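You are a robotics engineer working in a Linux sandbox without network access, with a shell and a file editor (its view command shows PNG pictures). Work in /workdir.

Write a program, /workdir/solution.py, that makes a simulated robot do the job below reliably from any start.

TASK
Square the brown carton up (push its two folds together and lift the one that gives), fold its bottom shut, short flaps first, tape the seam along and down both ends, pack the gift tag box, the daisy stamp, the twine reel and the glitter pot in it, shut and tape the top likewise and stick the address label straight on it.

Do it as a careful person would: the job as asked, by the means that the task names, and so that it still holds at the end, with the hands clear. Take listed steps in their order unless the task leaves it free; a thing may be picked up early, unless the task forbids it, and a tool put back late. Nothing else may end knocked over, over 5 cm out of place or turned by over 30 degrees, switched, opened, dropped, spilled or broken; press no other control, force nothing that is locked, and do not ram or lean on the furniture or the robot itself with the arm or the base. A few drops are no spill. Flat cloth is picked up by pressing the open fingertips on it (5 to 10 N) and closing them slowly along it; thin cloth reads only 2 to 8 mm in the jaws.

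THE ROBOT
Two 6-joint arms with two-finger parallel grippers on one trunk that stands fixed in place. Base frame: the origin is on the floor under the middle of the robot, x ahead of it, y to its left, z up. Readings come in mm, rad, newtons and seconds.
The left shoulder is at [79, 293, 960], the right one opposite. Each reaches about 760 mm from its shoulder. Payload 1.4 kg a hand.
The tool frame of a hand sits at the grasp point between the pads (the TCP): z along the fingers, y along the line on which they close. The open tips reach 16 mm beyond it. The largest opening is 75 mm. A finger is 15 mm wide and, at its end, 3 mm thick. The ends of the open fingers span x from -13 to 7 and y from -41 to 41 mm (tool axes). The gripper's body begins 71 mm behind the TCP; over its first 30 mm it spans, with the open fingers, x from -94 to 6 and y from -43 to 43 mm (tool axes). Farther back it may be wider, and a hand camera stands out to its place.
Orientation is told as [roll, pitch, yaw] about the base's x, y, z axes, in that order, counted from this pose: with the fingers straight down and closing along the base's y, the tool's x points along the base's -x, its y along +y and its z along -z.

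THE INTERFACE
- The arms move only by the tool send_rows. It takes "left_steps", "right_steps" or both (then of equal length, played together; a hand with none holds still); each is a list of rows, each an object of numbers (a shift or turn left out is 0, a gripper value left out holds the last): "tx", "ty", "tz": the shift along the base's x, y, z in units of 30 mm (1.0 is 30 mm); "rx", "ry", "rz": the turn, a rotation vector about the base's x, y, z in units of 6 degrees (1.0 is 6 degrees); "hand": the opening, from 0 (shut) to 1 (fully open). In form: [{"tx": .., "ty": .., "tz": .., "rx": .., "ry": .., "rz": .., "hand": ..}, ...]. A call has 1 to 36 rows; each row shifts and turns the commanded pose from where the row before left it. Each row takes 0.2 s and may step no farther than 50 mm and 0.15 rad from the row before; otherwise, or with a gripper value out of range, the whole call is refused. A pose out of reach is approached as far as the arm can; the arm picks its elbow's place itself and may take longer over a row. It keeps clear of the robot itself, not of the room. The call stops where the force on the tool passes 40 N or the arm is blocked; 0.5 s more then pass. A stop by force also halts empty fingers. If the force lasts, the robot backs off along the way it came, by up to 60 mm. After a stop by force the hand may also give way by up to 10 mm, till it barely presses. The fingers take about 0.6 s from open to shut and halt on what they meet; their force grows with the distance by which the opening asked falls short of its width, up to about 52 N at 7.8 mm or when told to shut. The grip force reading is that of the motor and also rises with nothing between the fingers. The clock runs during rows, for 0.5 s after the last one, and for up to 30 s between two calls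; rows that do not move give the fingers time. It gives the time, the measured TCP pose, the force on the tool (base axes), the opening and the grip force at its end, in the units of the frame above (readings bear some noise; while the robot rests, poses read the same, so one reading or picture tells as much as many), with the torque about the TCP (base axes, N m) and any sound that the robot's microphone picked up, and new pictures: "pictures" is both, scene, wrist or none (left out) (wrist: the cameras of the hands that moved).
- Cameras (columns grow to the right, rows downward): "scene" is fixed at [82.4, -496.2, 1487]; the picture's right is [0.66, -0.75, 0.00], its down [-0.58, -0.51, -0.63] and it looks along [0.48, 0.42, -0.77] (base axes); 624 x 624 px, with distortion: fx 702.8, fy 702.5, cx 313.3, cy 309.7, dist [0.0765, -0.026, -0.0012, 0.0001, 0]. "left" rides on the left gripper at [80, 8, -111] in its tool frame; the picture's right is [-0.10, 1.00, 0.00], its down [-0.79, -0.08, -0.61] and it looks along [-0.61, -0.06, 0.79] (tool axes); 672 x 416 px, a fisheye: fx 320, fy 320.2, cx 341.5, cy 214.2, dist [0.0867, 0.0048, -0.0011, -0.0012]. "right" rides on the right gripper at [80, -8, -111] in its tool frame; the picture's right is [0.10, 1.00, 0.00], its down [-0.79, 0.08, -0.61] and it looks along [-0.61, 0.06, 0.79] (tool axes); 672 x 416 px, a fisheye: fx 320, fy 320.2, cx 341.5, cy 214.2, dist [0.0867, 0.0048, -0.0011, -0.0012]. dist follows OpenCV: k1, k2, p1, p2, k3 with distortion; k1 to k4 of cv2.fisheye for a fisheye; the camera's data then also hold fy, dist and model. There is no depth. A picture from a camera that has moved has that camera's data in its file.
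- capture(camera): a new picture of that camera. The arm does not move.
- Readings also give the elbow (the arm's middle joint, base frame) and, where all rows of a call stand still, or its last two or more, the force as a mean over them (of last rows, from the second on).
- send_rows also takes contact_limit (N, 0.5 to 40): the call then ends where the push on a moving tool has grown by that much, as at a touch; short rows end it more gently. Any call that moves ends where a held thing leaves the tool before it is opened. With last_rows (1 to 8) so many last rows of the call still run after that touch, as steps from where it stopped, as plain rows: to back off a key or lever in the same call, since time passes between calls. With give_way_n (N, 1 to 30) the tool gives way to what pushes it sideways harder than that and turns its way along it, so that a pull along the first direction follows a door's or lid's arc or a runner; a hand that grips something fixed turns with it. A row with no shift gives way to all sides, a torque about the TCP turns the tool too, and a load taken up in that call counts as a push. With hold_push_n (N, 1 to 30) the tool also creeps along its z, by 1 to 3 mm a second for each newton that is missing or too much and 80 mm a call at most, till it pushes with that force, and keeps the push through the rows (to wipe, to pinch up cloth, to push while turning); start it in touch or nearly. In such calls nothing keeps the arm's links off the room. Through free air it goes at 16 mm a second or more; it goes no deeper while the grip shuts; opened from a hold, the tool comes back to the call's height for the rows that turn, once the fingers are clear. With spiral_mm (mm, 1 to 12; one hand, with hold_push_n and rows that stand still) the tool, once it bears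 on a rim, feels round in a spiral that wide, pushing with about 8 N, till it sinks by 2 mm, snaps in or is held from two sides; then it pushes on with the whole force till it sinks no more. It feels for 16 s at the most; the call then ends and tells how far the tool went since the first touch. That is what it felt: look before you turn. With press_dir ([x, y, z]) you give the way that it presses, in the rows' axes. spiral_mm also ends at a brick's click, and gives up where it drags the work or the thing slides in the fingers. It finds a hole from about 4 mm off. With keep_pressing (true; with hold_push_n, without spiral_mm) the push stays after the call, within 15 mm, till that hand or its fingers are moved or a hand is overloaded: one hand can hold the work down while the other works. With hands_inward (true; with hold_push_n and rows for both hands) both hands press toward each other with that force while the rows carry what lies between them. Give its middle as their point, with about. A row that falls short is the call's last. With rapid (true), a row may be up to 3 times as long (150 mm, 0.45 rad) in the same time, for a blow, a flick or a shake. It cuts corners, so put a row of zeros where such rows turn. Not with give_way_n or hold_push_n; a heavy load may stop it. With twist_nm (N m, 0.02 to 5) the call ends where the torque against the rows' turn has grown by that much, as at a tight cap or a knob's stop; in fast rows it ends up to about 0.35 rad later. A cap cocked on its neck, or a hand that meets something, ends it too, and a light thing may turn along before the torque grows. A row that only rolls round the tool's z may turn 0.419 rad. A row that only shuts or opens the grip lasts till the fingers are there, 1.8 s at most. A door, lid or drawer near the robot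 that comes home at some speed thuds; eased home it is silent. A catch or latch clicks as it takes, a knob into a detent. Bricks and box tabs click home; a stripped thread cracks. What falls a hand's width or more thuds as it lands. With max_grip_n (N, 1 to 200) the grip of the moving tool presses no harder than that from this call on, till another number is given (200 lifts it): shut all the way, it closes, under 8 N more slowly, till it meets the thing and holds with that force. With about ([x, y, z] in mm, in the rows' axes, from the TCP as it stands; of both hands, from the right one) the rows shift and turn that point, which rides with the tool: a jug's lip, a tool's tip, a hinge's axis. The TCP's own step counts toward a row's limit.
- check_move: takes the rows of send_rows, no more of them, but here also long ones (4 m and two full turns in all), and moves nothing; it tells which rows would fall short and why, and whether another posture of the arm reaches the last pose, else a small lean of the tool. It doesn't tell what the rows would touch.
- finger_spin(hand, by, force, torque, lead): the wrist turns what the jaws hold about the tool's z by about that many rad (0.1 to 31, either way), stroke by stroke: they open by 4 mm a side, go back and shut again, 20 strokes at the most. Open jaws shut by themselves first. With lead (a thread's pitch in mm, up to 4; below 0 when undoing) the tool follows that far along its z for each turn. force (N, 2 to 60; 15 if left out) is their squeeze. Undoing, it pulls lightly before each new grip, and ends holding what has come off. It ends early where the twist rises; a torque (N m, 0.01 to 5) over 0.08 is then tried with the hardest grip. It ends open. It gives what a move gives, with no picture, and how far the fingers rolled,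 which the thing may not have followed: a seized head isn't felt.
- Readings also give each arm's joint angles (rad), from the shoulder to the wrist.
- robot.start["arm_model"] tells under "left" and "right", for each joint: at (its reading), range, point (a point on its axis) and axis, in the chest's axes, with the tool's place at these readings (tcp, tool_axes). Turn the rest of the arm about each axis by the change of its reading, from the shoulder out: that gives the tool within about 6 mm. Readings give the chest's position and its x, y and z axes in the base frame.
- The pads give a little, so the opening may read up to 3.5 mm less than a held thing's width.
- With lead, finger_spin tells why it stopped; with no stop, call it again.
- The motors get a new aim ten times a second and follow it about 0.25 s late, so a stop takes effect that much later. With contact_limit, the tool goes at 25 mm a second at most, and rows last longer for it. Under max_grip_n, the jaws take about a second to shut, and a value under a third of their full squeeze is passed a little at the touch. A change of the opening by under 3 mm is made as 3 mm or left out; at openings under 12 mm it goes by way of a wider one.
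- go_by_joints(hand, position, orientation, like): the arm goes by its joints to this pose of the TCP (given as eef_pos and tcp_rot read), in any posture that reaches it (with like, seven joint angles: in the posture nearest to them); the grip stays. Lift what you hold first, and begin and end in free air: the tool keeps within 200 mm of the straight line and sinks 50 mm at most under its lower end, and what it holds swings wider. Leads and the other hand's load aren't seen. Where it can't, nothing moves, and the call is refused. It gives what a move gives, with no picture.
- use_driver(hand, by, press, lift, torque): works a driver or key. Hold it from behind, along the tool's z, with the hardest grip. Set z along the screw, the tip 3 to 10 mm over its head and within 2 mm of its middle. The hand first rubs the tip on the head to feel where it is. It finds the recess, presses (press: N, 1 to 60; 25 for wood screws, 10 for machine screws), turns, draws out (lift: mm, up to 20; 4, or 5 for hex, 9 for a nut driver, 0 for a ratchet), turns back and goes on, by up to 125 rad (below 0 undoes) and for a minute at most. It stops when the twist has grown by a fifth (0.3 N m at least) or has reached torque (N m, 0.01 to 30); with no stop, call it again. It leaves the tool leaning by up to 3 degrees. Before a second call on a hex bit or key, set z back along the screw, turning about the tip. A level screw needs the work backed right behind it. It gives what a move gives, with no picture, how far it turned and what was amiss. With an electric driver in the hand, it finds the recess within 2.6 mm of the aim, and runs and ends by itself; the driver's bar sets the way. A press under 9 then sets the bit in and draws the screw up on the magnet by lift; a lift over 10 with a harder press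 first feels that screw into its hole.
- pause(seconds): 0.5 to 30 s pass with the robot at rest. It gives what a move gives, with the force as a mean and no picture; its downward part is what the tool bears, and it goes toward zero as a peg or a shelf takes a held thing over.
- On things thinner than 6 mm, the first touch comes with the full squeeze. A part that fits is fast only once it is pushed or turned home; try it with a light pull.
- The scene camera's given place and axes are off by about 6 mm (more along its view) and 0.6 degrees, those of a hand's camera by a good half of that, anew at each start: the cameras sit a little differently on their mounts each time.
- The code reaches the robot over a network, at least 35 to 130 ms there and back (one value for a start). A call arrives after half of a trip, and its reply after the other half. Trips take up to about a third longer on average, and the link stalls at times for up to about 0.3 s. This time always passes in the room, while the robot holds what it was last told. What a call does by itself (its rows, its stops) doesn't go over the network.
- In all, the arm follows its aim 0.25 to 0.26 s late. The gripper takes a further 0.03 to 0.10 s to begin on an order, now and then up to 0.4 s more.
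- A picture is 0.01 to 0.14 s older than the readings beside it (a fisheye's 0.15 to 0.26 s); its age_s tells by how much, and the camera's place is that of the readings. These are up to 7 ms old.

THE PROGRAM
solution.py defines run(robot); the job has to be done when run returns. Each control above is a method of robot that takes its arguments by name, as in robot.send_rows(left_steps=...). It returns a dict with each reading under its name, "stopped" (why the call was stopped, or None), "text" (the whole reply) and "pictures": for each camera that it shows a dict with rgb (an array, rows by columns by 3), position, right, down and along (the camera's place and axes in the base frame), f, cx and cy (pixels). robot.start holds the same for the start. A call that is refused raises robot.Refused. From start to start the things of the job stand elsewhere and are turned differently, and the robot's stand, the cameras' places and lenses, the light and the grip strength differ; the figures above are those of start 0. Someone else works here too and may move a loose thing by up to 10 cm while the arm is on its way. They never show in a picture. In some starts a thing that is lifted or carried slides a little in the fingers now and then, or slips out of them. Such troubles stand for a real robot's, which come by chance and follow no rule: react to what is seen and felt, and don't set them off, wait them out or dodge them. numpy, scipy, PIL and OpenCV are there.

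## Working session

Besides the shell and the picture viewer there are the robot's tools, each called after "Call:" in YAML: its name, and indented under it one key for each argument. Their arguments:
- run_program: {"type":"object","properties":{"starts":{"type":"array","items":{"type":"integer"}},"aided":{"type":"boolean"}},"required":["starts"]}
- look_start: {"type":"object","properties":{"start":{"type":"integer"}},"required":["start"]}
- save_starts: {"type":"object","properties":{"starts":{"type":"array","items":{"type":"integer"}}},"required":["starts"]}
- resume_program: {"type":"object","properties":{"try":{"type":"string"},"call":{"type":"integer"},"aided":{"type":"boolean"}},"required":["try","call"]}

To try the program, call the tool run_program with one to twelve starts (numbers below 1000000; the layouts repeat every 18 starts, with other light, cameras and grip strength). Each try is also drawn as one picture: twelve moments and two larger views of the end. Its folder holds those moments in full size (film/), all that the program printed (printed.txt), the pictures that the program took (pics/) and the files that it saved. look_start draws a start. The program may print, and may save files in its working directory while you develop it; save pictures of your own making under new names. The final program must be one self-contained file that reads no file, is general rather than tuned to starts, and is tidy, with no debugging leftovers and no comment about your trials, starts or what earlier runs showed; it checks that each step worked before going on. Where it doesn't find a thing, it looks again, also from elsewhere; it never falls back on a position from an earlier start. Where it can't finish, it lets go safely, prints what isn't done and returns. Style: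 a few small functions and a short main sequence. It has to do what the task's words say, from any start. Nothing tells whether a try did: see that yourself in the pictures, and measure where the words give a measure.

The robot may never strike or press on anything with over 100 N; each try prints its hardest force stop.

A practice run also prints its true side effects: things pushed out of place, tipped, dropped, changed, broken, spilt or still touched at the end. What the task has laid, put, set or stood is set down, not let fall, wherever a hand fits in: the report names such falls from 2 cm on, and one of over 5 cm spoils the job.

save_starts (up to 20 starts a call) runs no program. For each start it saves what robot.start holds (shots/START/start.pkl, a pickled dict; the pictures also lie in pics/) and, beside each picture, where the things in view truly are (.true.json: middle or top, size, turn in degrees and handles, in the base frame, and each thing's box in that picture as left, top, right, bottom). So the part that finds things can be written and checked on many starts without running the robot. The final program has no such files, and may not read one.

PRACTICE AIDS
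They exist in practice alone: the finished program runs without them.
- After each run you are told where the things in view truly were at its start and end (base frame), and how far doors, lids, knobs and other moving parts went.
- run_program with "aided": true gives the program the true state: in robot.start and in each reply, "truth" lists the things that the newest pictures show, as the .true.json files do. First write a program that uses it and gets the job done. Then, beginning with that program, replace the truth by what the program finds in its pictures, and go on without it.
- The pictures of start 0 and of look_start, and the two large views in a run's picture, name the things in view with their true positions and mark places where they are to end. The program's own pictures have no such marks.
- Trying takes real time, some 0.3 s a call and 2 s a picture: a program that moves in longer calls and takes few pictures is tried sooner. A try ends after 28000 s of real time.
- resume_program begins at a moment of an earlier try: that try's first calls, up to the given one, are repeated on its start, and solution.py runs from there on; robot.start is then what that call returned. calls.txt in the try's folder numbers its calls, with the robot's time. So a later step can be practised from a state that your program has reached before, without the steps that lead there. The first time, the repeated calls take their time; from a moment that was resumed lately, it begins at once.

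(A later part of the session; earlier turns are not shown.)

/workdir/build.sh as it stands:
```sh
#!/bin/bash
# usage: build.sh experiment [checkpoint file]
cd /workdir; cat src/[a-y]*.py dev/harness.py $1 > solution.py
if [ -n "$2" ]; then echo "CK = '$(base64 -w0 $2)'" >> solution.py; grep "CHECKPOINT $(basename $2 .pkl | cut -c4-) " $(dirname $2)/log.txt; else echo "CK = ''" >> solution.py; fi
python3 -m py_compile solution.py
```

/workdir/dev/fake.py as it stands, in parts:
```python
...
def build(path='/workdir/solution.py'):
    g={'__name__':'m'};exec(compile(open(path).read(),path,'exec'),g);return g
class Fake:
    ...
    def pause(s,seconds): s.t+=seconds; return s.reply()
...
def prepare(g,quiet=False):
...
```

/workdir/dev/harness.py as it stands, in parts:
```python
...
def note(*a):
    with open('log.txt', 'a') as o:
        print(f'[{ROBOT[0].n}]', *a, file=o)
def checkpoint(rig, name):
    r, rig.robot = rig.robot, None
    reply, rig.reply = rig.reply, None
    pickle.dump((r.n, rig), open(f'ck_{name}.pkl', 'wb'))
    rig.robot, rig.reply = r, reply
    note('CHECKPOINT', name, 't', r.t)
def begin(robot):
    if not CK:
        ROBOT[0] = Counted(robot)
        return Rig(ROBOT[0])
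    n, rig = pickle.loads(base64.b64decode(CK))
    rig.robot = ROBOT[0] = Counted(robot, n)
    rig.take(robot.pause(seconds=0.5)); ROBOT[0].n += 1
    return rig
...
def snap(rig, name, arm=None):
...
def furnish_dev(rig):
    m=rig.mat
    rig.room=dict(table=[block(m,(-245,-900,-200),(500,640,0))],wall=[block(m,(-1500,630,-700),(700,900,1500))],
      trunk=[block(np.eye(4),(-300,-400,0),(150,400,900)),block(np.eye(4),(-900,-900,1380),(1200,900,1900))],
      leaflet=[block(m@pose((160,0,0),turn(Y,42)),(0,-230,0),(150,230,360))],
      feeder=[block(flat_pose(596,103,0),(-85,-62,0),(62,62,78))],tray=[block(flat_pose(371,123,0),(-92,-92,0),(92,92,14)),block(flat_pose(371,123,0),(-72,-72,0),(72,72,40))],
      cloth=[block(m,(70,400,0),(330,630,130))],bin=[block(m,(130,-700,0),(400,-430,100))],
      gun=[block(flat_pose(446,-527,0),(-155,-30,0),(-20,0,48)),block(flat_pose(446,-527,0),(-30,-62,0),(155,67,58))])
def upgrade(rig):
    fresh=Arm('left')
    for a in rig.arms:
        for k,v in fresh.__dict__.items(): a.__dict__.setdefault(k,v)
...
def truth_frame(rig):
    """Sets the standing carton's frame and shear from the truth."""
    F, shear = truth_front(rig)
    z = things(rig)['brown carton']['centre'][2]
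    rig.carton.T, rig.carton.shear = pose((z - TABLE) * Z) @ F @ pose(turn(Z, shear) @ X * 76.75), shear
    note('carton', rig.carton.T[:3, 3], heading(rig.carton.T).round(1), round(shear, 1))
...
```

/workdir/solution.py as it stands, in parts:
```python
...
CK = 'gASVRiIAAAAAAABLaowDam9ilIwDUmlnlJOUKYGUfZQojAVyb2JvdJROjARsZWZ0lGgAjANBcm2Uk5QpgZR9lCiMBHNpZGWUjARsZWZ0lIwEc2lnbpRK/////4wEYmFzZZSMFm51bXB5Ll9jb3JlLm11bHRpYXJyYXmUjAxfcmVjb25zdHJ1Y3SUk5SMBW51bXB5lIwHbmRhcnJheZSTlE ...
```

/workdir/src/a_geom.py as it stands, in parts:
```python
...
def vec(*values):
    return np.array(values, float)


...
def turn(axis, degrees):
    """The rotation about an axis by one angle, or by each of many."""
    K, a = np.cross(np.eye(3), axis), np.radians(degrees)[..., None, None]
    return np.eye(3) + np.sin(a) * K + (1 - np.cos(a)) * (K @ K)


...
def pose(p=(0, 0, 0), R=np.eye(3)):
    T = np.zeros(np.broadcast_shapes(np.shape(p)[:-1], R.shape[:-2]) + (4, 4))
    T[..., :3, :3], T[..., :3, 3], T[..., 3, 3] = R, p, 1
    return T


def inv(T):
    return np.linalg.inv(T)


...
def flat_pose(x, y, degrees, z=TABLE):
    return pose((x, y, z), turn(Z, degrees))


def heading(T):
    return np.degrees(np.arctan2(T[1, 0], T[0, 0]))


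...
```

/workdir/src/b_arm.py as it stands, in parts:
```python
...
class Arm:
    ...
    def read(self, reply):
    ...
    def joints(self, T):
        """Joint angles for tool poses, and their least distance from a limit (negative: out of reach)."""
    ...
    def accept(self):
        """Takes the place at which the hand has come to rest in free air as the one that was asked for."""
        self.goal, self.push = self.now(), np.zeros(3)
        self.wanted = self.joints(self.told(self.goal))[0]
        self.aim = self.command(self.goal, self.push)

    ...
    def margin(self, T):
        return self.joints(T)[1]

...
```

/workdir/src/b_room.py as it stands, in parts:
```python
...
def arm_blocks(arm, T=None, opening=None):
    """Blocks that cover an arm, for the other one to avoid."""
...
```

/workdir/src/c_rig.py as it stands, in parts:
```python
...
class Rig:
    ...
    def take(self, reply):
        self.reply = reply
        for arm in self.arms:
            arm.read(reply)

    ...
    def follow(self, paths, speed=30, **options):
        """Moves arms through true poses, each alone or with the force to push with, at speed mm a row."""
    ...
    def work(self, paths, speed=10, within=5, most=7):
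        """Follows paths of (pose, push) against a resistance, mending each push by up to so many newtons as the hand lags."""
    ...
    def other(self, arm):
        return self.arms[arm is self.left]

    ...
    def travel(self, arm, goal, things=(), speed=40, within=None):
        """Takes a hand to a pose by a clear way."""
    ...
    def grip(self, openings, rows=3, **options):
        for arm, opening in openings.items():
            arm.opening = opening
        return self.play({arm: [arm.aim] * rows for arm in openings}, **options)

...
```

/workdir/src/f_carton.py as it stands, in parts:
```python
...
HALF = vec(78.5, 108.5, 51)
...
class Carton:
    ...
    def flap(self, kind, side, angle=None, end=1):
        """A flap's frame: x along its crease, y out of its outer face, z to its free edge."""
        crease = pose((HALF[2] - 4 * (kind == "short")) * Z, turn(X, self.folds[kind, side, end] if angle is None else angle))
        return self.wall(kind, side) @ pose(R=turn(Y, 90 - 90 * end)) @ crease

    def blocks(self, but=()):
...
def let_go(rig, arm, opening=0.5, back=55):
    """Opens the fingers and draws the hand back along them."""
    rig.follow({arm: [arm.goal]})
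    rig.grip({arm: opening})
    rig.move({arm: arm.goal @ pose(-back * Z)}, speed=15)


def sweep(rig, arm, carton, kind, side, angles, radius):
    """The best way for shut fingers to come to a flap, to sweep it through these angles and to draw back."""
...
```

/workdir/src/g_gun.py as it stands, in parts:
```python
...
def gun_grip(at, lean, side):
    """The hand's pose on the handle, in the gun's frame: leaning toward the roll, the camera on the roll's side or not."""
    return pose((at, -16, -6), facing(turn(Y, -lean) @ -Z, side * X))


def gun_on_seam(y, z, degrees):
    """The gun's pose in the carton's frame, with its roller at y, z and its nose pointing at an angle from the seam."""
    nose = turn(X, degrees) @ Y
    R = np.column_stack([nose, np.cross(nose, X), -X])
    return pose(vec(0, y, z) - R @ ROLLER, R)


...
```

```bash
cd /workdir; cat src/f_carton.py
```

```text
# ---------------------------------------------------------------- the carton

HALF = vec(78.5, 108.5, 51)
BOARD, FLAP = 3.5, 76.0
PANELS = list(itertools.product(("short", "long"), (1, -1)))


class Carton:
    """The opened carton. Its frame sits in the middle: x across the seam, y along it, z to the end that is worked on."""

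    def __init__(self, T, shear=0.0, folds=None):
        self.T, self.shear = T, shear
        self.folds = folds or {(kind, side, end): 0.0 for kind, side in PANELS for end in (1, -1)}

    def moved(self, T=None, shear=None):
        return Carton(self.T if T is None else T, self.shear if shear is None else shear, dict(self.folds))

    def wall(self, kind, side):
        """A wall's frame: x along it, y out of its outer face, z to the end that is worked on."""
        slant = turn(Z, self.shear)
        if kind == "short":
            return self.T @ pose(side * (HALF[1] - BOARD / 2) * Y, slant @ turn(Z, 90 - 90 * side))
        return self.T @ pose(slant @ X * side * (HALF[0] - BOARD / 2), turn(Z, -90 * side))

    def flap(self, kind, side, angle=None, end=1):
        """A flap's frame: x along its crease, y out of its outer face, z to its free edge."""
        crease = pose((HALF[2] - 4 * (kind == "short")) * Z, turn(X, self.folds[kind, side, end] if angle is None else angle))
        return self.wall(kind, side) @ pose(R=turn(Y, 90 - 90 * end)) @ crease

    def blocks(self, but=()):
        parts = []
        for kind, side in PANELS:
            wide = HALF[0 if kind == "short" else 1]
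            parts.append(block(self.wall(kind, side), (-wide, -2, -HALF[2]), (wide, 2, HALF[2] - 4)))
            parts += [block(self.flap(kind, side, end=end), (5 - wide, -2, 0), (wide - 5, 2, FLAP))
                      for end in (1, -1) if end < 0 or (kind, side) not in but]
        return parts


def lying(front, shear):
    """The carton on its side, given the place of the wall that lies on the mat."""
    return Carton(front @ pose(BOARD / 2 * Z, turn(Y, -90)) @ pose(turn(Z, shear) @ X * (HALF[0] - BOARD / 2)), shear)


def best(rig, arm, paths, things, opening, cost=0):
    """The mark and the path of the best of many paths for a hand at work."""
    marks = rate(arm, paths, [part for group in rig.room.values() for part in group] + list(things), opening)
    merits = np.where(marks > 0, 100 + marks - cost, marks)
    k = np.argmax(merits)
    note("choose", arm.side, (marks > 0).sum(), "of", len(marks), "mark", marks[k].round(1), "cost", np.round(100 + marks[k] - merits[k], 1), "along", paths[k, 1, :3, 2] * 100, "cam", paths[k, 1, :3, 0] * 100)
    return merits[k], paths[k]


def choose(rig, arm, paths, things, opening, cost=0):
    merit, path = best(rig, arm, paths, things, opening, cost)
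    if merit <= 0:
        raise Trouble(f"the {arm.side} hand cannot get at its work")
    return path


def near(wanted, degrees):
    """The tool axes within an angle of the wanted ones, and how far off each is."""
    offs = np.degrees(np.linalg.norm(rotvec(ORIENTATIONS @ wanted.T), axis=1))
    return np.concatenate([[wanted], ORIENTATIONS[offs < degrees]]), np.r_[0, offs[offs < degrees]]


def open_up(rig, front):
    """Pushes the two folds of the flat carton together and raises the one that gives."""
    left, right = rig.arms
    angles = vec(2, 2, 2, 2, 4, 12, 24, 35, 48, 62, 78, 97, 70, 45, 25)
    pushes = vec(0, 0, 4, 12, 24, 25, 22, 12, 6, 3, 2, 2, 0, 0, 0)
    late = np.interp(np.maximum.accumulate(angles), (47, 97), (0, 1))
    fronts = front @ pose(-60 * late[:, None] * Y)
    folds = (fronts @ pose((0, -105, BOARD), turn(X, -angles)) @ pose(-153.5 * Y))[:, :3, 3]
    tips = folds - np.r_[16, 14, np.full(11, 8), 20, 35][:, None] * front[:3, 1] + np.r_[45, np.interp(angles[1:], (2, 60), (-6, -10))][:, None] * Z
    stops = (fronts @ pose(vec([0, 118, 55], [0, 115, 5], *[[0, 109, 1 + 14 * (share > 0)] for share in late[2:]])))[:, :3, 3]
    leans = np.arange(-20, 61, 5.0)
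    axes = front[:3, :3] @ turn(Y, -leans) @ facing((0, -0.17, -1), Y)
    plans = {right: choose(rig, right, tip_at(tips, axes[:, None]), [], 0, np.abs(leans) / 5)}
    axes, offs = near(front[:3, :3] @ facing((0.4, -0.45, -1), -X), 50)
    paths = tip_at(stops, turn(front[:3, 0], -18 * late) @ axes[:, None])
    plans[left] = choose(rig, left, paths, lying(fronts, angles - 90).blocks(), 0, offs / 3)
    rig.grip({left: 0, right: 0})
    for arm in rig.arms:
        rig.travel(arm, plans[arm][0], [block(front, (-127, -255, 0), (127, 105, 8))])
    rig.move({arm: plans[arm][1] for arm in rig.arms}, speed=15, within=1.5)
    forces = {right: pushes[:, None] * (front[:3, :3] @ turn(X, -angles / 3) @ Y),
              left: -(0.9 * pushes[:, None] + 1) * front[:3, 1] - 7 * (late[:, None] == 0) * Z}
    rig.follow({left: [(plans[left][2], forces[left][2])]}, speed=5)
    for part, speed in ((slice(2, 5), 4), (slice(5, 8), 4), (slice(8, 9), 4), (slice(9, 12), 6), (slice(12, None), 15)):
        stopped = rig.follow({arm: list(zip(plans[arm][part], forces[arm][part])) for arm in rig.arms}, speed)
        state(rig, f"open {stopped and stopped[:50]}")
    rig.move({arm: pose(40 * Z - 25 * arm.sign * front[:3, 1]) @ plans[arm][-1] for arm in rig.arms})


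def stand_up(rig, carton, goal):
    """Takes the lying carton by its upper flap and rolls it upright over its far lower edge."""
    edge = inv(carton.T) @ carton.flap("long", -1, 0, end=-1) @ pose(FLAP * Z)
    edge = pose(edge[:3, 3])
    tilts = vec(0, 0, 0, 12, 25, 38, 48, 58, 68, 79, 90, 90)
    start = carton.T @ edge @ pose(R=turn(Y, 90))
    stages = carton.moved(np.array([between(start, goal @ edge, min(tilt / 48, 1)) @ pose(R=turn(Y, tilt - 90)) @ inv(edge) for tilt in tilts]))
    paths, costs = [], []
    for first, last, along, yaw, roll in itertools.product((-15, -25, -35, -45), (-10, 0, 10), (-40, 0, 40), range(-50, 51, 10), (0, 180)):
        flaps = stages.flap("long", 1, first + (last - first) * tilts / 90)
        flaps[:3] = pose(vec([-45, 0, 8], [-10, 0, -0.5 * abs(first)], [0, 0, 0]) @ start[:3, :3].T) @ flaps[:3]
        flaps[-1] = flaps[-1] @ pose((0, 0, 65))
        paths.append(flaps @ pose((along, 0, 42), turn(Y, yaw) @ turn(X, 180) @ turn(Z, roll)))
        costs.append((abs(first) + abs(last) + abs(along) / 2 + abs(yaw) / 2) / 12)
    options = {arm: best(rig, arm, np.array(paths), stages.blocks(but=[("long", 1)]), np.r_[0.8, 0.8, np.zeros(8), 0.6, 0.6], np.array(costs)) for arm in rig.arms}
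    arm = max(options, key=lambda arm: options[arm][0])
    merit, plan = options[arm]
    if merit <= 0:
        raise Trouble("no hand can stand the carton up")
    rig.rest(rig.other(arm), carton.blocks())
    rig.grip({arm: 0.8})
    rig.travel(arm, plan[0], carton.blocks(), within=2)
    rig.follow({arm: plan[1:3]}, speed=10)
    rig.grip({arm: 0}, rows=5)
    snap(rig, "pinched")
    rig.follow({arm: plan[3:7]}, speed=12)
    snap(rig, "half")
    rig.follow({arm: [(T, -1.5 * Z) for T in plan[7:-1]]}, speed=12)
    snap(rig, "up")
    rig.follow({arm: plan[-2:-1]})
    rig.grip({arm: 0.6})
    rig.move({arm: plan[-1]}, speed=15)
    carton.T = goal


def pinches(rig, arm, stages, kind, side, things=()):
    """A way to take an upright flap from above and to keep hold of it through the carton's stages, and to let go."""
    paths, costs = [], []
    middle = 0 if kind == "short" else side * arm.sign * 55
    for bend, height, along, yaw, roll in itertools.product((0, -7, -14), (52, 62), (-30, -15, 0, 15, 30), range(-50, 51, 10), (0, 180)):
        grips = stages.flap(kind, side, bend * np.clip(stages.shear / 40, 0, 1)) @ pose((middle + along, 0, height), turn(Y, yaw) @ turn(X, 180) @ turn(Z, roll))
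        grips[[0, -1]] = grips[[0, -1]] @ pose(-55 * Z)
        paths.append(grips)
        costs.append((abs(along) + abs(yaw) / 2 - 2 * bend + height) / 12)
    return choose(rig, arm, np.array(paths), [*stages.blocks(but=[(kind, side)]), *things], np.r_[0.5, 0.5, np.zeros(len(grips) - 4), 0.5, 0.5], np.array(costs))


def square(rig, carton, spot, over=57):
    """Takes both short flaps, bends the carton past square so that it stays square, and sets it on the spot."""
    shears = np.r_[[carton.shear] * 2, np.linspace(carton.shear, over, 7), over / 2, 0, 0, 0]
    places = [carton.T] * 2 + [pose(10 * Z) @ spot @ pose(R=turn(Z, -shear / 2)) for shear in shears[2:-2]] + [pose(-3 * Z) @ spot] * 2
    stages = carton.moved(np.array(places), shears)
    plans = {arm: pinches(rig, arm, stages, "short", -arm.sign) for arm in rig.arms}
    rig.grip({arm: 0.5 for arm in plans})
    for arm, plan in plans.items():
        rig.travel(arm, plan[0], carton.blocks(), within=2)
    rig.follow({arm: plan[1:2] for arm, plan in plans.items()}, speed=12)
    rig.grip({arm: 0 for arm in plans}, rows=5)
    snap(rig, "both")
    rig.follow({arm: plan[2:9] for arm, plan in plans.items()}, speed=12)
    snap(rig, "over")
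    rig.follow({arm: plan[9:-1] for arm, plan in plans.items()}, speed=12)
    snap(rig, "square")
    carton.T, carton.shear = spot, 0.0
    return plans


def hold_flap(rig, arm, carton, kind, side):
    """Pinches an upright flap, to hold the carton by."""
    plan = pinches(rig, arm, carton.moved(np.array([carton.T] * 4)), kind, side, arm_blocks(rig.other(arm)))
    rig.grip({arm: 0.5})
    rig.travel(arm, plan[0], carton.blocks(), within=2)
    rig.move({arm: plan[1]}, speed=12)
    rig.grip({arm: 0}, rows=5)
    arm.accept()


def let_go(rig, arm, opening=0.5, back=55):
    """Opens the fingers and draws the hand back along them."""
    rig.follow({arm: [arm.goal]})
    rig.grip({arm: opening})
    rig.move({arm: arm.goal @ pose(-back * Z)}, speed=15)


def sweep(rig, arm, carton, kind, side, angles, radius):
    """The best way for shut fingers to come to a flap, to sweep it through these angles and to draw back."""
    frames, paths, costs = carton.flap(kind, side, angles), [], []
    ends = ORIENTATIONS[ORIENTATIONS[:, 2, 2] < (-0.8 if kind == "short" else -0.5)]
    for along, lean in itertools.product((-25, 0, 25), (0, 20, 35, 50)):
        axes = turn(frames[0, :3, 0], -lean * (1 - angles / angles.max())) @ ends[:, None]
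        points = (frames @ pose(vec([along, 20, radius + 15], *[[along, 2, radius]] * (len(angles) - 2), [along, 22, radius])))[:, :3, 3]
        path, slopes = touch(points, frames[:, :3, 1], axes)
        rises = -np.einsum("nki,ki->nk", axes[..., 2], frames[:, :3, 2])
        path[..., :3, 3] += (np.maximum(-slopes, 0) * (FLAP - radius) / np.maximum(rises, 0.3))[..., None] * frames[:, :3, 1]
        paths.append(path)
        costs.append(abs(along) / 8 + (40 if kind == "short" else 4) * np.maximum(0.25 - slopes[:, 1:4], 0).max(1) + 10 * np.maximum(0.1 - slopes[:, 5:], 0).max(1))
    stages = carton.moved()
    stages.folds[kind, side, 1] = angles + (2 if kind == "short" else 6)
    return choose(rig, arm, np.concatenate(paths), stages.blocks() + arm_blocks(rig.other(arm)), 0, np.concatenate(costs))


def fold(rig, arm, carton, kind, side, press, backed=True):
    """Sweeps a flap over and lets its crease set, while the other hand holds the carton down. Returns the way back."""
    to, radius = (150, 58) if kind == "short" else (90, 65)
    angles = np.r_[0, np.linspace(0, to, int(to / 16) + 1), to * 0.75, to * 0.6]
    plan, other = sweep(rig, arm, carton, kind, side, angles, radius), rig.other(arm)
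    rig.grip({arm: 0})
    rig.travel(arm, plan[0], carton.blocks(), within=2)
    pushes = -carton.flap(kind, side, angles)[:, :3, 1] * np.interp(angles, (0, 15, 90), (0, 3.5, 4.5))[:, None]
    backing = (2 * carton.wall(kind, side)[:3, 1] - pushes * (1, 1, 0)) * backed - press * Z
    rig.work({arm: list(zip(plan, pushes))[1:-2], other: [(other.goal, push) for push in backing[1:-2]]})
    rig.take(rig.robot.pause(seconds=5))
    snap(rig, "folded")
    carton.folds[kind, side, 1] = 0.59 * to
    return plan[-2:]


def fold_end(rig, carton, first):
    """Folds the four upper flaps, the short ones first. The second hand begins with its short flap in a pinch."""
    second = rig.other(first)
    rig.follow({first: fold(rig, first, carton, "short", -first.sign, 6)}, speed=12)
    truth_frame(rig)
    hold_flap(rig, first, carton, "long", -1)
    let_go(rig, second)
    checkpoint(rig, "one")
    rig.follow({second: fold(rig, second, carton, "short", -second.sign, 8)}, speed=12)
    truth_frame(rig)
    checkpoint(rig, "shorts")
    back = fold(rig, second, carton, "long", 1, 6)
    carton.folds["long", 1, 1] = 90
    rig.follow({second: [(second.goal, -10 * Z)]})
    let_go(rig, first)
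    truth_frame(rig)
    rig.follow({first: fold(rig, first, carton, "long", -1, 12, False), second: back}, speed=12)
    carton.folds["long", 1, 1] = 53
```

```bash
cd /workdir; cat dev/harness.py dev/e3.py dev/fake.py
```

```text
# ---- development harness
import pickle, json, os, time, traceback
np.set_printoptions(precision=1, suppress=True, linewidth=200)
import sys, types, base64, io
MOD = sys.modules['job'] = types.ModuleType('job')
for _n, _c in list(globals().items()):
    if isinstance(_c, type) and _c.__module__ == __name__:
        _c.__module__ = 'job'; setattr(MOD, _n, _c)
class Counted:
    def __init__(self, robot, n=0):
        self._r, self.n, self.start, self.Refused, self.last, self.t = robot, n, robot.start, robot.Refused, robot.start, 0
        self.shots = []
    def __getattr__(self, name):
        f = getattr(self._r, name)
        def g(**kw):
            self.n += 1
            r = f(**kw)
            self.last = r; self.t = r.get('t', self.t)
            with open('trace.txt', 'a') as o:
                o.write(f"{self.n} t={self.t} {name} {[(k, len(v) if 'steps' in k else v) for k, v in kw.items()]} stopped={r.get('stopped')} " + ' '.join(f"{s[0].upper()} {r.get(s+'_eef_pos')} F{r.get(s+'_wrist_force')} w{r.get(s+'_gripper_width')}" for s in ('left', 'right') if s+'_steps' in kw) + ' ' + ' | '.join(l for l in r['text'].split('\n') if not any(l.startswith(w) for w in ('t:', 'left_', 'right_', 'chest', 'left joints allow', 'right joints allow', 'taken'))) + '\n')
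            return r
        return g
ROBOT = [None]
def note(*a):
    with open('log.txt', 'a') as o:
        print(f'[{ROBOT[0].n}]', *a, file=o)
def checkpoint(rig, name):
    r, rig.robot = rig.robot, None
    reply, rig.reply = rig.reply, None
    pickle.dump((r.n, rig), open(f'ck_{name}.pkl', 'wb'))
    rig.robot, rig.reply = r, reply
    note('CHECKPOINT', name, 't', r.t)
def begin(robot):
    if not CK:
        ROBOT[0] = Counted(robot)
        return Rig(ROBOT[0])
    n, rig = pickle.loads(base64.b64decode(CK))
    rig.robot = ROBOT[0] = Counted(robot, n)
    rig.take(robot.pause(seconds=0.5)); ROBOT[0].n += 1
    return rig
def things(rig):
    return {t['name'].replace('brown carton ', ''): t for t in rig.robot.last.get('truth', [])}
def snap(rig, name, arm=None):
    v = rig.look(arm)
    k = len([f for f in os.listdir('.') if f.startswith('s_') and f.endswith('.png')])
    cv2.imwrite(f's_{k:02d}_{name}.png', v.rgb[..., ::-1])
    T = things(rig)
    pickle.dump(dict(view=v.__dict__, truth=T, arms={a.side: (a.now(), a.q, a.width) for a in rig.arms}), open(f's_{k:02d}_{name}.pkl', 'wb'))
    c = T.get('brown carton')
    note(name, (c['centre'], c['yaw'], c['tilt']) if c else '', ' '.join(f"{''.join(w[0] for w in n.split()[:2])}{t['now']:.0f}" for n, t in sorted(T.items(), key=lambda i: i[0].split()[1:]) if 'now' in t),
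         '| L', apply(rig.left.now(), TIP), rig.left.force, 'R', apply(rig.right.now(), TIP), rig.right.force)
    return v

def state(rig, name):
    rig.take(rig.robot.pause(seconds=0.5))
    T = things(rig); c = T.get('brown carton')
    note(name, (c['centre'], c['yaw'], c['tilt']) if c else '', ' '.join(f"{''.join(w[0] for w in n.split()[:2])}{t['now']:.1f}" for n, t in sorted(T.items(), key=lambda i: i[0].split()[1:]) if 'now' in t),
         '| L', apply(rig.left.now(), TIP), np.array(rig.reply['left_mean force']), 'R', apply(rig.right.now(), TIP), np.array(rig.reply['right_mean force']))
def wall(rig):
    T = things(rig)
    return T['left wall']['now'] if 'left wall' in T else T['right wall']['now'] if 'right wall' in T else 180 - T['back wall']['now']

def joints_log(rig):
    out=[]
    for a in rig.arms:
        fr=a.frames(a.q); p=fr[-1][:3,3]; F=np.array(rig.reply.get(a.side+'_mean force',a.force)); M=np.array(rig.reply[a.side+'_torque'])
        tau=[(f[:3,:3]@ax)@(np.cross((p-f[:3,3])/1000,F)+M) for f,ax in zip(fr,AXES)]
        out.append((a.side,a.joints(a.aim)[0]-a.q,np.array(tau)))
    with open('joints.pkl','ab') as o: pickle.dump(out,o)

OFFSET=vec(-9,-2,0)
def furnish_dev(rig):
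    m=rig.mat
    rig.room=dict(table=[block(m,(-245,-900,-200),(500,640,0))],wall=[block(m,(-1500,630,-700),(700,900,1500))],
      trunk=[block(np.eye(4),(-300,-400,0),(150,400,900)),block(np.eye(4),(-900,-900,1380),(1200,900,1900))],
      leaflet=[block(m@pose((160,0,0),turn(Y,42)),(0,-230,0),(150,230,360))],
      feeder=[block(flat_pose(596,103,0),(-85,-62,0),(62,62,78))],tray=[block(flat_pose(371,123,0),(-92,-92,0),(92,92,14)),block(flat_pose(371,123,0),(-72,-72,0),(72,72,40))],
      cloth=[block(m,(70,400,0),(330,630,130))],bin=[block(m,(130,-700,0),(400,-430,100))],
      gun=[block(flat_pose(446,-527,0),(-155,-30,0),(-20,0,48)),block(flat_pose(446,-527,0),(-30,-62,0),(155,67,58))])
def upgrade(rig):
    fresh=Arm('left')
    for a in rig.arms:
        for k,v in fresh.__dict__.items(): a.__dict__.setdefault(k,v)
def true_carton(rig):
    """Frame from the truth: x from the back wall to the front wall."""
    T=things(rig); return {k:vec(*T[k]['centre'])+OFFSET for k in ('brown carton','back wall','left wall','right wall') if k in T}

def weigh(rig, arm, n=2):
    T, out = arm.goal, []
    for dz in (20, -20) * n:
        rig.follow({arm: [pose((0, 0, dz)) @ T, T]}, speed=10)
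        rig.take(rig.robot.pause(seconds=1)); out.append(np.r_[rig.reply[arm.side + '_mean force'], np.array(rig.reply[arm.side + '_torque']) * 100])
    return np.mean(out, 0)
def true_gun(rig):
    g = things(rig).get('blue tape gun')
    return g and (g['centre'], g['yaw'], g['tilt'], g.get('handles'))
def aim_camera(rig, arm, target, far=220, things=(), prefer=None):
    mount = inv(arm.reading) @ View(rig.robot.capture(camera=arm.side)['pictures'][arm.side]).told
    look = ORIENTATIONS @ mount[:3, :3] @ unit(vec(0, -0.45, 1))
    Ts = pose(target - look * far - ORIENTATIONS @ mount[:3, 3], ORIENTATIONS)
    marks = rate(arm, Ts[:, None], rig.around(arm, *things), touching=False)
    best = np.argmax(np.where(marks > 3, look @ unit(vec(*prefer)) + marks / 200, -9))
    rig.travel(arm, Ts[best], things)
def truth_front(rig):
    rig.look(); T = things(rig); c = T['brown carton']
    a = wall(rig) if any('wall' in k for k in T) else 90
    return flat_pose(*(vec(*c['centre']) + OFFSET)[:2], c['yaw'] + 90), a - 90
def truth_frame(rig):
    """Sets the standing carton's frame and shear from the truth."""
    F, shear = truth_front(rig)
    z = things(rig)['brown carton']['centre'][2]
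    rig.carton.T, rig.carton.shear = pose((z - TABLE) * Z) @ F @ pose(turn(Z, shear) @ X * 76.75), shear
    note('carton', rig.carton.T[:3, 3], heading(rig.carton.T).round(1), round(shear, 1))
def brief(rig, *more):
    T = things(rig); c = T.get('brown carton')
    note(*([c['centre'], c['yaw'], c['tilt']] if c else []), ' '.join(f"{''.join(w[0] for w in n.split()[:2])}{t['now']:.0f}" for n, t in sorted(T.items(), key=lambda i: i[0].split()[1:]) if 'now' in t and abs(t['now']) > 2 and n not in ('right wall', 'back wall')), *more)

def run(robot):
    rig=begin(robot); upgrade(rig); furnish_dev(rig)
    L,R=rig.arms
    carton=rig.carton
    L.accept();R.accept()
    F=carton.wall('short',1)
    rig.follow({L:[F@pose(R=turn(Z,7))@inv(F)@L.goal]},speed=8); L.accept()
    truth_frame(rig)
    fold_end(rig,carton,R)
    truth_frame(rig)
    snap(rig,'longs')
    checkpoint(rig,'longs')
"""Runs solution.py against a kinematic stand-in."""
from common import *
import time
def build(path='/workdir/solution.py'):
    g={'__name__':'m'};exec(compile(open(path).read(),path,'exec'),g);return g
class Fake:
    Refused=RuntimeError
    def __init__(s,g,poses):
        s.g=g;s.arms={k:g['Arm'](k) for k in poses};s.T=dict(poses);s.w={k:75. for k in poses};s.t=0;s.start=s.reply();s.bad=0
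    def reply(s):
        g=s.g;r={'t':s.t,'stopped':None,'text':'','truth':[]}
        for k,a in s.arms.items():
            T=s.T[k];q=a.joints(T)[0]
            r[k+'_eef_pos']=T[:3,3];r[k+'_tcp_rot']=g['Rotation'].from_matrix(T[:3,:3]@g['DOWN'].T).as_euler('xyz')
            r[k+'_wrist_force']=r[k+'_mean force']=r[k+'_torque']=np.zeros(3);r[k+'_gripper_width']=s.w[k]
            r[k+'_joint angles']=[a.sign*q[0],q[1],0,q[2]+np.pi/2,q[3],np.pi/2-a.sign*q[4],a.sign*q[5]]
        return r
    def send_rows(s,**kw):
        g=s.g
        for k in s.T:
            worst=1
            for r in kw.get(k+'_steps',[]):
                d=30*np.array([r['tx'],r['ty'],r['tz']]);w=np.radians(6*np.array([r['rx'],r['ry'],r['rz']]))
                assert np.linalg.norm(d)<50 and np.linalg.norm(w)<0.15,('row too long',d,w)
                s.T[k]=g['pose'](s.T[k][:3,3]+d,g['Rotation'].from_rotvec(w).as_matrix()@s.T[k][:3,:3]);s.w[k]=75*r['hand']
                worst=min(worst,s.arms[k].margin(s.T[k]))
            if worst<0: s.bad+=1
        s.t+=0.5+0.2*max(len(v) for k,v in kw.items() if 'steps' in k)
        return s.reply()
    def pause(s,seconds): s.t+=seconds; return s.reply()
    def capture(s,camera): raise SystemExit("capture")
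def prepare(g,quiet=False):
    g['note']=(lambda *a:None) if quiet else lambda *a:print(*a)
    for n in ('snap','brief','state','checkpoint','aim_camera'): g[n]=lambda *a,**k:None
    g['true_gun']=lambda rig:None
    rate=g['rate']
    def why(arm,paths,blocks,opening=None,touching=True):
        marks=rate(arm,paths,blocks,opening,touching)
        if marks.max()<=0 and not quiet:
            q,m=arm.joints(paths);ok=np.nonzero(m.min(1)>0.07)[0]
            print('   reachable',len(ok),'of',len(paths))
            if not len(ok):
                i=m.min(1).argmax();print('   best margin',m[i]*100,np.degrees(q[i,m[i].argmin()]))
            for i in ok[np.argsort(-marks[ok])[:3]]:
                gaps=np.array([g['room_left'](arm,q[i],[b],opening,touching) for b in blocks]);b,k=np.unravel_index(gaps.argmin(),gaps.shape)
                c,r=g['balls'](arm,q[i],opening);ball=(g['distances'](c,[blocks[b]])-r)[k];ball[[0,1,2,3,16,17,18,19]]+=12*touching
                print('   along',paths[i,k,:3,2]*100,'cam',paths[i,k,:3,0]*100,'gaps',gaps.min(0),'block',b,blocks[b][1]*2,'ball',ball.argmin(),c[k,ball.argmin()])
        return marks
    g['rate']=why
    np.set_printoptions(precision=1,suppress=True,linewidth=200)
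if __name__=='__main__':
    g=build();prepare(g)
    n,rig=pickle.loads(g['base64'].b64decode(g['CK']))
    g['truth_frame']=lambda r:None; fr=iter([-88.,-50.,-50]); g['truth_front']=lambda r:(g['flat_pose'](416,-140-60*((a:=next(fr))>-80),0),a)
    t=time.time();f=Fake(g,{a.side:a.reading for a in rig.arms});
    try: g['run'](f)
    except g['Trouble'] as e: print('TROUBLE',e)
    print('robot time',f.t,'cpu',time.time()-t,'bad',f.bad)
```

```bash
cd /workdir; ls runs | tail -8; ls runs/049_start16; cat lg.sh; cat dev/sheet.py; tail -30 runs/049_start16/log.txt | cut -c1-220
```

```text
042_start16
043_start16
044_start16
045_start16
046_start16
047_start16
048_start16
049_start16
calls.txt
ck_longs.pkl
ck_one.pkl
ck_shorts.pkl
film
film.png
log.txt
pics
printed.txt
s_00_folded.pkl
s_00_folded.png
s_01_folded.pkl
s_01_folded.png
s_02_folded.pkl
s_02_folded.png
s_03_folded.pkl
s_03_folded.png
s_04_longs.pkl
s_04_longs.png
solution.py
trace.txt
#!/bin/bash
d=$(ls -dt /workdir/runs/* | head -1); echo $d
if [ "$1" = f ]; then sed 's/array//g' $d/log.txt; else sed 's/ [lrbf][bt]-\?[0-9.]\+//g; s/array//g' $d/log.txt; fi | sed 's/  */ /g; s/\[ /[/g; s/\.0,/,/g' | cut -c1-260
from common import *
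import re
d=sorted(glob.glob('/workdir/runs/*'),key=os.path.getmtime)[-1] if sys.argv[1]=='last' else '/workdir/runs/'+sys.argv[1]
fs=sorted(glob.glob(d+'/s_*.png'))
sel=sys.argv[2] if len(sys.argv)>2 else ''
if sel: fs=[fs[int(i)] for i in sel.split(',') if int(i)<len(fs)]
crop=[int(x) for x in sys.argv[3].split(',')] if len(sys.argv)>3 else [60,100,540,580]
size=int(sys.argv[4]) if len(sys.argv)>4 else 380
cols=int(sys.argv[5]) if len(sys.argv)>5 else 4
ims=[]
for f in fs:
    im=cv2.imread(f)[...,::-1]
    if im.shape[0]==624: im=im[crop[1]:crop[3],crop[0]:crop[2]]
    im=cv2.resize(im,(size,int(size*im.shape[0]/im.shape[1])),interpolation=cv2.INTER_AREA if size<im.shape[1] else cv2.INTER_CUBIC)
    cv2.putText(im,os.path.basename(f)[2:-4],(3,14),0,.5,(255,255,0),1);ims.append(im)
save('a',grid(ims,cols));print(d)
[151] [286.0, -130.0, 866.0] -82.0 90 lb55 rb89 lw87 l [0.7 1.9 1.8] [ 0.3 -6.7 -1.8] r [ 0.4  0.1 -0.9] [ 0.1  4.7 -9.4]
[154] [287.0, -130.0, 866.0] -82.0 90 lb67 rb89 lw87 l [ 1.5  6.1 -4.2] [ 0.5 -3.9 -2.4] r [ 0.8 -0.1 -0.5] [  0.4   3.9 -10.2]
[157] [288.0, -130.0, 866.0] -82.0 90 lb82 rb89 lw87 l [ 0.4  4.4 -2.1] [ 0.8 -0.7 -3.1] r [-0.4 -0.4 -0.9] [  0.6   2.8 -10.9]
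[158] [288.0, -130.0, 866.0] -82.0 90 lb97 rb89 lw88 l [-1.2  2.6 -2.1] [ 0.8  1.2 -3.2] r [-1.1 -0.5 -0.8] [  0.7   1.5 -11.1]
[161] [288.0, -130.0, 866.0] -82.0 90 lb120 rb89 lw88 l [-0.3 -4.5  3.4] [ 0.1  1.1 -2.6] r [-1.7 -0.4 -1.1] [  0.5   0.3 -11.9]
[162] [288.0, -130.0, 866.0] -82.0 90 lb128 rb89 lw88 l [ 0.4 -2.7 -3. ] [-0.1  1.8 -1.6] r [-2.  -0.2 -1.2] [  0.5  -0.8 -12.2]
[163] [288.0, -130.0, 866.0] -82.0 90 lb142 rb89 lw88 l [-0.4 -0.6 -2.7] [-0.1  2.1 -1.2] r [-2.1  0.4 -1.3] [  0.4  -1.6 -12.5]
[165] folded ([288.0, -130.0, 866.0], -82.0, 90) lb143 fb-0 rb89 bb-0 lt-1 bt2 lw88 bw92 rw88 | L [341.3 -60.2 869.5] [-1.7  1.   1.4] R [ 285.3 -179.7  957.1] [ 0.3 -0.4 12.2]
[167] carton [ 355.3 -123.3  866. ] 8.0 -1.5
[167] CHECKPOINT shorts t 253.3
[167] choose left 202 of 23904 mark 4.6 cost 1.2 along [  6.5 -86.4 -50. ] cam [-84.5  21.9 -48.8]
[171] [289.0, -130.0, 866.0] -82.0 90 rb89 lb85 lw88 l [-0.5 -0.   1.9] [0. 0. 0.] r [-1.7 -0.4 -0.7] [ 2.   0.3 -6. ]
[174] [289.0, -129.0, 866.0] -82.0 90 bb12 rb88 lb85 lw88 l [-4.1 -1.1  2.8] [-4.3 -0.3 -0.3] r [-1.8 -0.3 -0.5] [ 4.6  0.8 -6.2]
[177] [283.0, -130.0, 866.0] -82.0 89 bb24 fb2 rb88 lb85 lw88 l [-3.8  0.6 -3.3] [-6.1 -0.2 -2.1] r [ 4.1  0.9 -0.4] [ 4.8  0.9 -6.6]
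[180] [286.0, -130.0, 866.0] -82.0 90 bb54 lb86 rb89 bt4 lw87 l [ 8.6  0.9 -2.1] [-4.2 -0.3 -4.1] r [ 1.  -0.  -0.6] [ 5.1  1.1 -7.3]
[183] [289.0, -129.0, 866.0] -82.0 90 bb78 lb88 rb89 bt5 lw87 l [ 5.7 -1.5  7. ] [-1.2 -0.4 -4.4] r [-1.7 -0.2 -0.8] [ 4.   1.  -7.7]
[184] [289.0, -129.0, 866.0] -82.0 90 bb90 lb90 rb90 bt6 lw87 l [ 2.3 -2.   1.8] [ 0.6 -0.3 -4.3] r [-2.6 -1.  -0.4] [ 2.6  0.9 -7.9]
[186] folded ([290.0, -129.0, 866.0], -82.0, 90) bb90 fb-1 lb90 rb90 bt6 ft-1 bw93 lw87 rw87 | L [ 371.7 -125.4  924.1] [0.1 0.8 6.2] R [ 286.  -179.4  956.3] [-2.9 -1.   7.4]
[191] carton [ 356.4 -123.8  866. ] 8.0 -2.6
[191] choose right 2755 of 23904 mark 7.0 cost 0.0 along [ 59.4  24.6 -76.6] cam [ 28.7 -95.4  -8.4]
[196] [288.0, -130.0, 866.0] -82.0 90 bb90 lb90 rb90 bt4 lw87 r [0.2 0.7 2.3] [0. 0. 0.] l [ 4.2 -0.8  0.9] [  0.   0. -12.]
[198] [297.0, -128.0, 866.0] -82.0 90 bb90 fb10 lb90 rb90 bt11 lw87 r [1.1 1.2 3.7] [ 2.9  0.5 -0. ] l [-3.7 -1.8  1.2] [  0.   -0.6 -12. ]
[201] [309.0, -127.0, 866.0] -82.0 91 fb15 bb90 lb90 rb90 bt18 lw87 r [3.1 0.7 2.8] [ 3.8  0.6 -0.7] l [-13.1  -2.9   1.9] [ -3.3  -0.9 -11. ]
[204] [328.0, -125.0, 866.0] -77.0 90 fb26 lb94 bb90 rb92 lw88 r [-5.  -1.4 -3.9] [ 2.6  0.5 -2.2] l [14.1 -7.5 23.7] [-2.5 -1.2 -6.6]
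[207] [340.0, -122.0, 866.0] -76.0 91 fb27 lb94 bb89 rb90 ft-7 lw87 r [ -8.  -4. -18.] [ 3.2  0.8 -9. ] l [ -2.5 -11.7  23.7] [-1.2 -1.5 -5.3]
[210] [348.0, -120.0, 865.0] -75.0 91 fb30 lb96 bb89 rb90 ft-12 bt19 lw87 r [-14.3  -7.3 -35.4] [  2.1   0.6 -11.2] l [-15.2 -16.2  26.8] [-2.7 -2.  -5.9]
[212] folded ([349.0, -120.0, 865.0], -75.0, 91) fb30 lb96 bb89 rb90 ft-12 bt19 lw87 bw93 rw87 | L [ 389.  -111.   899.2] [7.1 2.7 3. ] R [ 360.5 -110.2  957.4] [-12.2  -2.6  23. ]
[214] carton [ 418.2 -110.   866. ] 20.0 -2.6
[215] longs ([354.0, -131.0, 866.0], -70.0, 90) fb14 bb53 lb90 rb90 ft-0 bt8 bw93 lw87 rw87 | L [ 399.5 -121.7  981.5] [-5.8  2.9 -1.2] R [ 317.9 -120.4  971.6] [ 0.3 -0.7 -2.9]
[215] CHECKPOINT longs t 318.9
```

View /workdir/start0/pics/000_scene.png

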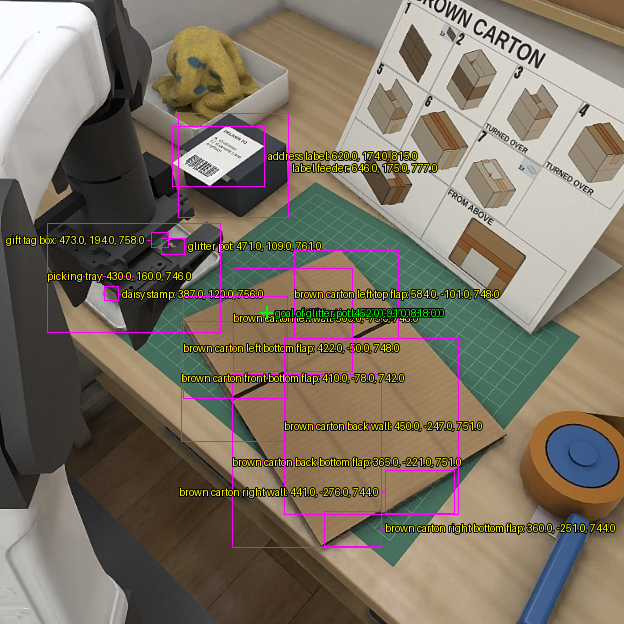

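```bash
cd /workdir/dev; python3 sheet.py 049_start16 "1,2,3,4" 60,100,540,580 400 2; cat /workdir/runs/049_start16/printed.txt | tail; cat /workdir/runs/049_start16/calls.txt | tail -3
```

```text
/workdir/runs/049_start16
213 318.9 s send_rows
214 319.1 s capture
215 319.2 s capture
```

View /workdir/v/a.png

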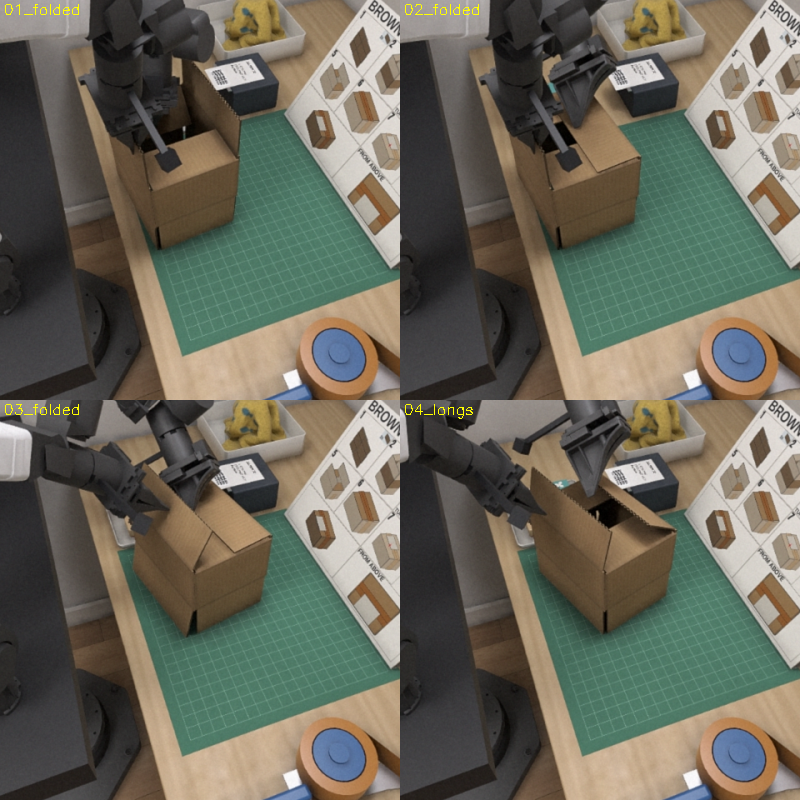

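```bash
cd /workdir; python3 - <<'E'
import re
s=open('src/f_carton.py').read()
s=s.replace('''def sweep(rig, arm, carton, kind, side, angles, radius):''','''def sweep(rig, arm, carton, kind, side, angles, radius, things):''')
s=s.replace('''itertools.product((-25, 0, 25), (0, 20, 35, 50)):
        axes = turn(frames''','''itertools.product((-25, 0, 25) if kind == "short" else (0,), (0, 20, 35, 50)):
        axes = turn(frames''')
s=s.replace('''stages.blocks() + arm_blocks(rig.other(arm)), 0, np.concatenate(costs))''','''stages.blocks() + things, 0, np.concatenate(costs))''')
s=s.replace('''sweep(rig, arm, carton, kind, side, angles, radius), rig.other(arm)''','''sweep(rig, arm, carton, kind, side, angles, radius, arm_blocks(rig.other(arm))), rig.other(arm)''')
s+='''

def fold_long(rig, carton, far):
    """Sweeps both long flaps shut at once, so that the pushes cancel, and lets their creases set."""
    angles = vec(0, 0, 15, 30, 45, 60, 75, 90, 68, 50)
    plans, things = {}, []
    for arm, side in ((far, 1), (rig.other(far), -1)):
        plans[arm] = sweep(rig, arm, carton, "long", side, angles, 58, things)
        things = arm_blocks(arm, plans[arm], 0)
    rig.grip({arm: 0 for arm in plans})
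    for arm, plan in plans.items():
        rig.travel(arm, plan[0], carton.blocks(), within=2)
    forces = np.interp(angles, (0, 15, 90), (0, 3, 4.5))[:, None]
    rig.work({arm: list(zip(plans[arm], -forces * carton.flap("long", side, angles)[:, :3, 1]))[1:-2] for arm, side in zip(plans, (1, -1))}, within=7)
    rig.take(rig.robot.pause(seconds=5))
    snap(rig, "folded")
    rig.follow({arm: plan[-2:] for arm, plan in plans.items()}, speed=12)
    carton.folds["long", 1, 1] = carton.folds["long", -1, 1] = 53
'''
open('src/f_carton.py','w').write(s)
E
cat > dev/e4.py <<'E'

def run(robot):
    rig=begin(robot); upgrade(rig); furnish_dev(rig)
    L,R=rig.arms
    carton=rig.carton
    L.accept();R.accept()
    note('mat',rig.mat[:3,3],heading(rig.mat))
    rig.move({L:pose(90*Z+30*Y)@L.goal})
    spot=flat_pose(430,-120,24,carton.T[2,3])
    move=spot@inv(carton.T)
    rig.follow({R:[move@R.goal]},speed=10)
    carton.T=spot
    let_go(rig,R)
    truth_frame(rig)
    fold_long(rig,carton,L)
    truth_frame(rig)
    snap(rig,'longs')
    checkpoint(rig,'longs')
E
./build.sh dev/e4.py runs/049_start16/ck_shorts.pkl; cd dev; python3 fake.py
```

```text
[167] CHECKPOINT shorts t 253.3
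mat [ 453.8 -194.9  740. ] 0.1044377889317934
OUT OF REACH right -0.23605607087125802 [ 401.8 -220.2 1019.9] [ 0.2  0.4 -0.4  1.7  0.4 -1.9]
choose left 109 of 7968 mark 4.6 cost 0.0 along [  6.1 -92.  -38.7] cam [-99.6  -7.9   3.2]
choose right 1178 of 7968 mark 7.2 cost 0.0 along [ 74.5  10.9 -65.8] cam [-35.3  90.2 -25. ]
OUT OF REACH right -0.18774432935785668 [ 397.  -222.6 1022.8] [ 0.2  0.4 -0.4  1.7  0.3 -1.7]
robot time 42.599999999999994 cpu 2.1771767139434814 bad 3
```

```bash
cd /workdir; cat >> src/g_gun.py <<'E'


def seam_path(down=45):
    """The roller's way up the right end, along the seam and down the left end: gun poses and the faces' normals, in the carton's frame."""
    top, end, stops = HALF[2] + 2.5, HALF[1], []
    for y, z, normal, degrees in ([-end - 25, top - down, 180, 268], [-end, top - down, 180, 268], [-end, top - down / 2, 180, 268], [-end, top, 180, 265],
                                  [-end, top, 150, 260], [-end, top, 120, 255], [-end, top, 90, 250], [-end + 30, top, 90, 244], [-end + 70, top, 90, 238],
                                  [0, top, 90, 232], [end - 60, top, 90, 226], [end, top, 90, 220], [end, top, 60, 218], [end, top, 30, 216], [end, top, 0, 215],
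                                  [end, top - down / 2, 0, 215], [end, top - down, 0, 215], [end, top - down, 0, 240], [end + 30, top - down, 0, 240]):
        out = turn(X, normal) @ Y
        stops.append((gun_on_seam(y + 12 * out[1], z + 12 * out[2], degrees), out))
    return [np.array(part) for part in zip(*stops)]
E
./build.sh dev/e4.py runs/049_start16/ck_shorts.pkl; cat > dev/t30.py <<'E'
from fake import *
g=build();prepare(g,True);globals().update({k:v for k,v in g.items() if not k.startswith('__')})
n,rig=pickle.loads(base64.b64decode(CK));upgrade(rig);furnish_dev(rig);L,R=rig.arms
P,N=seam_path()
for gname,g2 in (('-42,0,1',gun_grip(-42,0,1)),('-70,0,1',gun_grip(-70,0,1)),('-42,15,1',gun_grip(-42,15,1)),('-42,-15,1',gun_grip(-42,-15,1))):
  print(gname)
  for x in (355,400,430,460,500):
    print(x,end=': ')
    for y in (-120,-200):
      for h in (0,10,20,30,40):
        T=flat_pose(x,y,h,866)@P@g2
        print('%4.0f'%(np.degrees(R.margin(T).min())),end=' ')
      print('|',end=' ')
    print()
T=flat_pose(400,-130,24,866)@P@gun_grip(-42,0,1)
print(np.c_[np.degrees(R.joints(T)[0]),T[:,:3,3]])
E
cd dev; python3 t30.py
```

```text
[167] CHECKPOINT shorts t 253.3
-42,0,1
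355:   14   16   20   25   24 |   14   18   23   19   13 | 
400:   18   22   27   29   26 |   19   24   27   21   13 | 
430:   22   27   32   29   26 |   23   28   28   24   14 | 
460:   25   32   36   30   26 |   28   34   29   25   16 | 
500:   27   36   38   32   27 |   34   36   30   26   20 | 
-70,0,1
355:   13   18   23   28   30 |   16   20   24   25   18 | 
400:   18   24   29   34   31 |   22   27   32   27   18 | 
430:   21   27   33   35   31 |   25   31   33   29   19 | 
460:   24   30   37   35   31 |   28   34   34   30   21 | 
500:   14   34   42   36   32 |   32   39   35   31   24 | 
-42,15,1
355:   -0   11   15   19   23 |    9   12   16   19   22 | 
400:    6   15   20   25   31 |   13   17   22   27   26 | 
430:    4   18   23   29   35 |   16   21   26   32   27 | 
460:    1   20   26   33   40 |   19   24   30   37   28 | 
500:   -7   24   31   38   44 |   22   28   35   43   31 | 
-42,-15,1
355:    0    3    5    4    1 |   -0    2   -0   -5  -11 | 
400:    6    9    9    6    2 |    6    6    3    0   -4 | 
430:   11   12   10    8    4 |    9    9    5    2    0 | 
460:   13   12   11    9    5 |   12    9    7    3    1 | 
500:   12   13   13   12    7 |   12   12   10    5    2 | 
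[[ -10.8  -11.1   52.2  -41.    34.8   -2.   475.1 -283.8 1059.5]
 [  -6.2  -14.5   54.7  -40.1   30.2   -2.   464.9 -261.  1059.5]
 [  -6.2  -17.    50.8  -33.8   30.2   -2.   464.9 -261.  1082. ]
 [  -3.8  -20.3   47.4  -27.1   27.8   -5.   460.9 -252.1 1105.6]
 [   0.9  -23.    47.6  -24.6   23.1  -10.   453.7 -235.8 1112.3]
 [   6.5  -25.3   48.3  -22.9   17.5  -15.   445.3 -216.9 1115.9]
 [  12.8  -26.9   49.5  -22.6   11.2  -20.   436.2 -196.7 1115.3]
 [  26.5  -27.7   51.4  -23.6   -2.5  -26.   416.3 -151.9 1110.9]
 [  42.2  -24.2   51.5  -27.3  -18.2  -32.   392.5  -98.4 1104.5]
 [  55.1  -16.8   49.5  -32.7  -31.1  -38.   369.7  -47.1 1096.2]
 [  66.5   -5.6   44.   -38.4  -42.5  -44.   343.1   12.5 1086.1]
 [  75.9    8.5   33.3  -41.8  -51.9  -50.   312.4   81.5 1074.3]
 [  77.    11.1   32.   -43.1  -53.   -52.   307.9   91.5 1068.4]
 [  78.    13.9   31.1  -45.   -54.   -54.   304.2   99.9 1059.5]
 [  78.3   15.6   31.2  -46.9  -54.3  -55.   302.6  103.4 1051.3]
 [  78.3   18.6   33.4  -52.   -54.3  -55.   302.6  103.4 1028.8]
 [  78.3   22.1   35.1  -57.1  -54.3  -55.   302.6  103.4 1006.3]
 [  69.6    1.5   44.9  -46.4  -45.6  -30.   330.3   41.3 1049.8]
 [  73.2    6.1   39.9  -46.   -49.2  -30.   318.1   68.7 1049.8]]
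```

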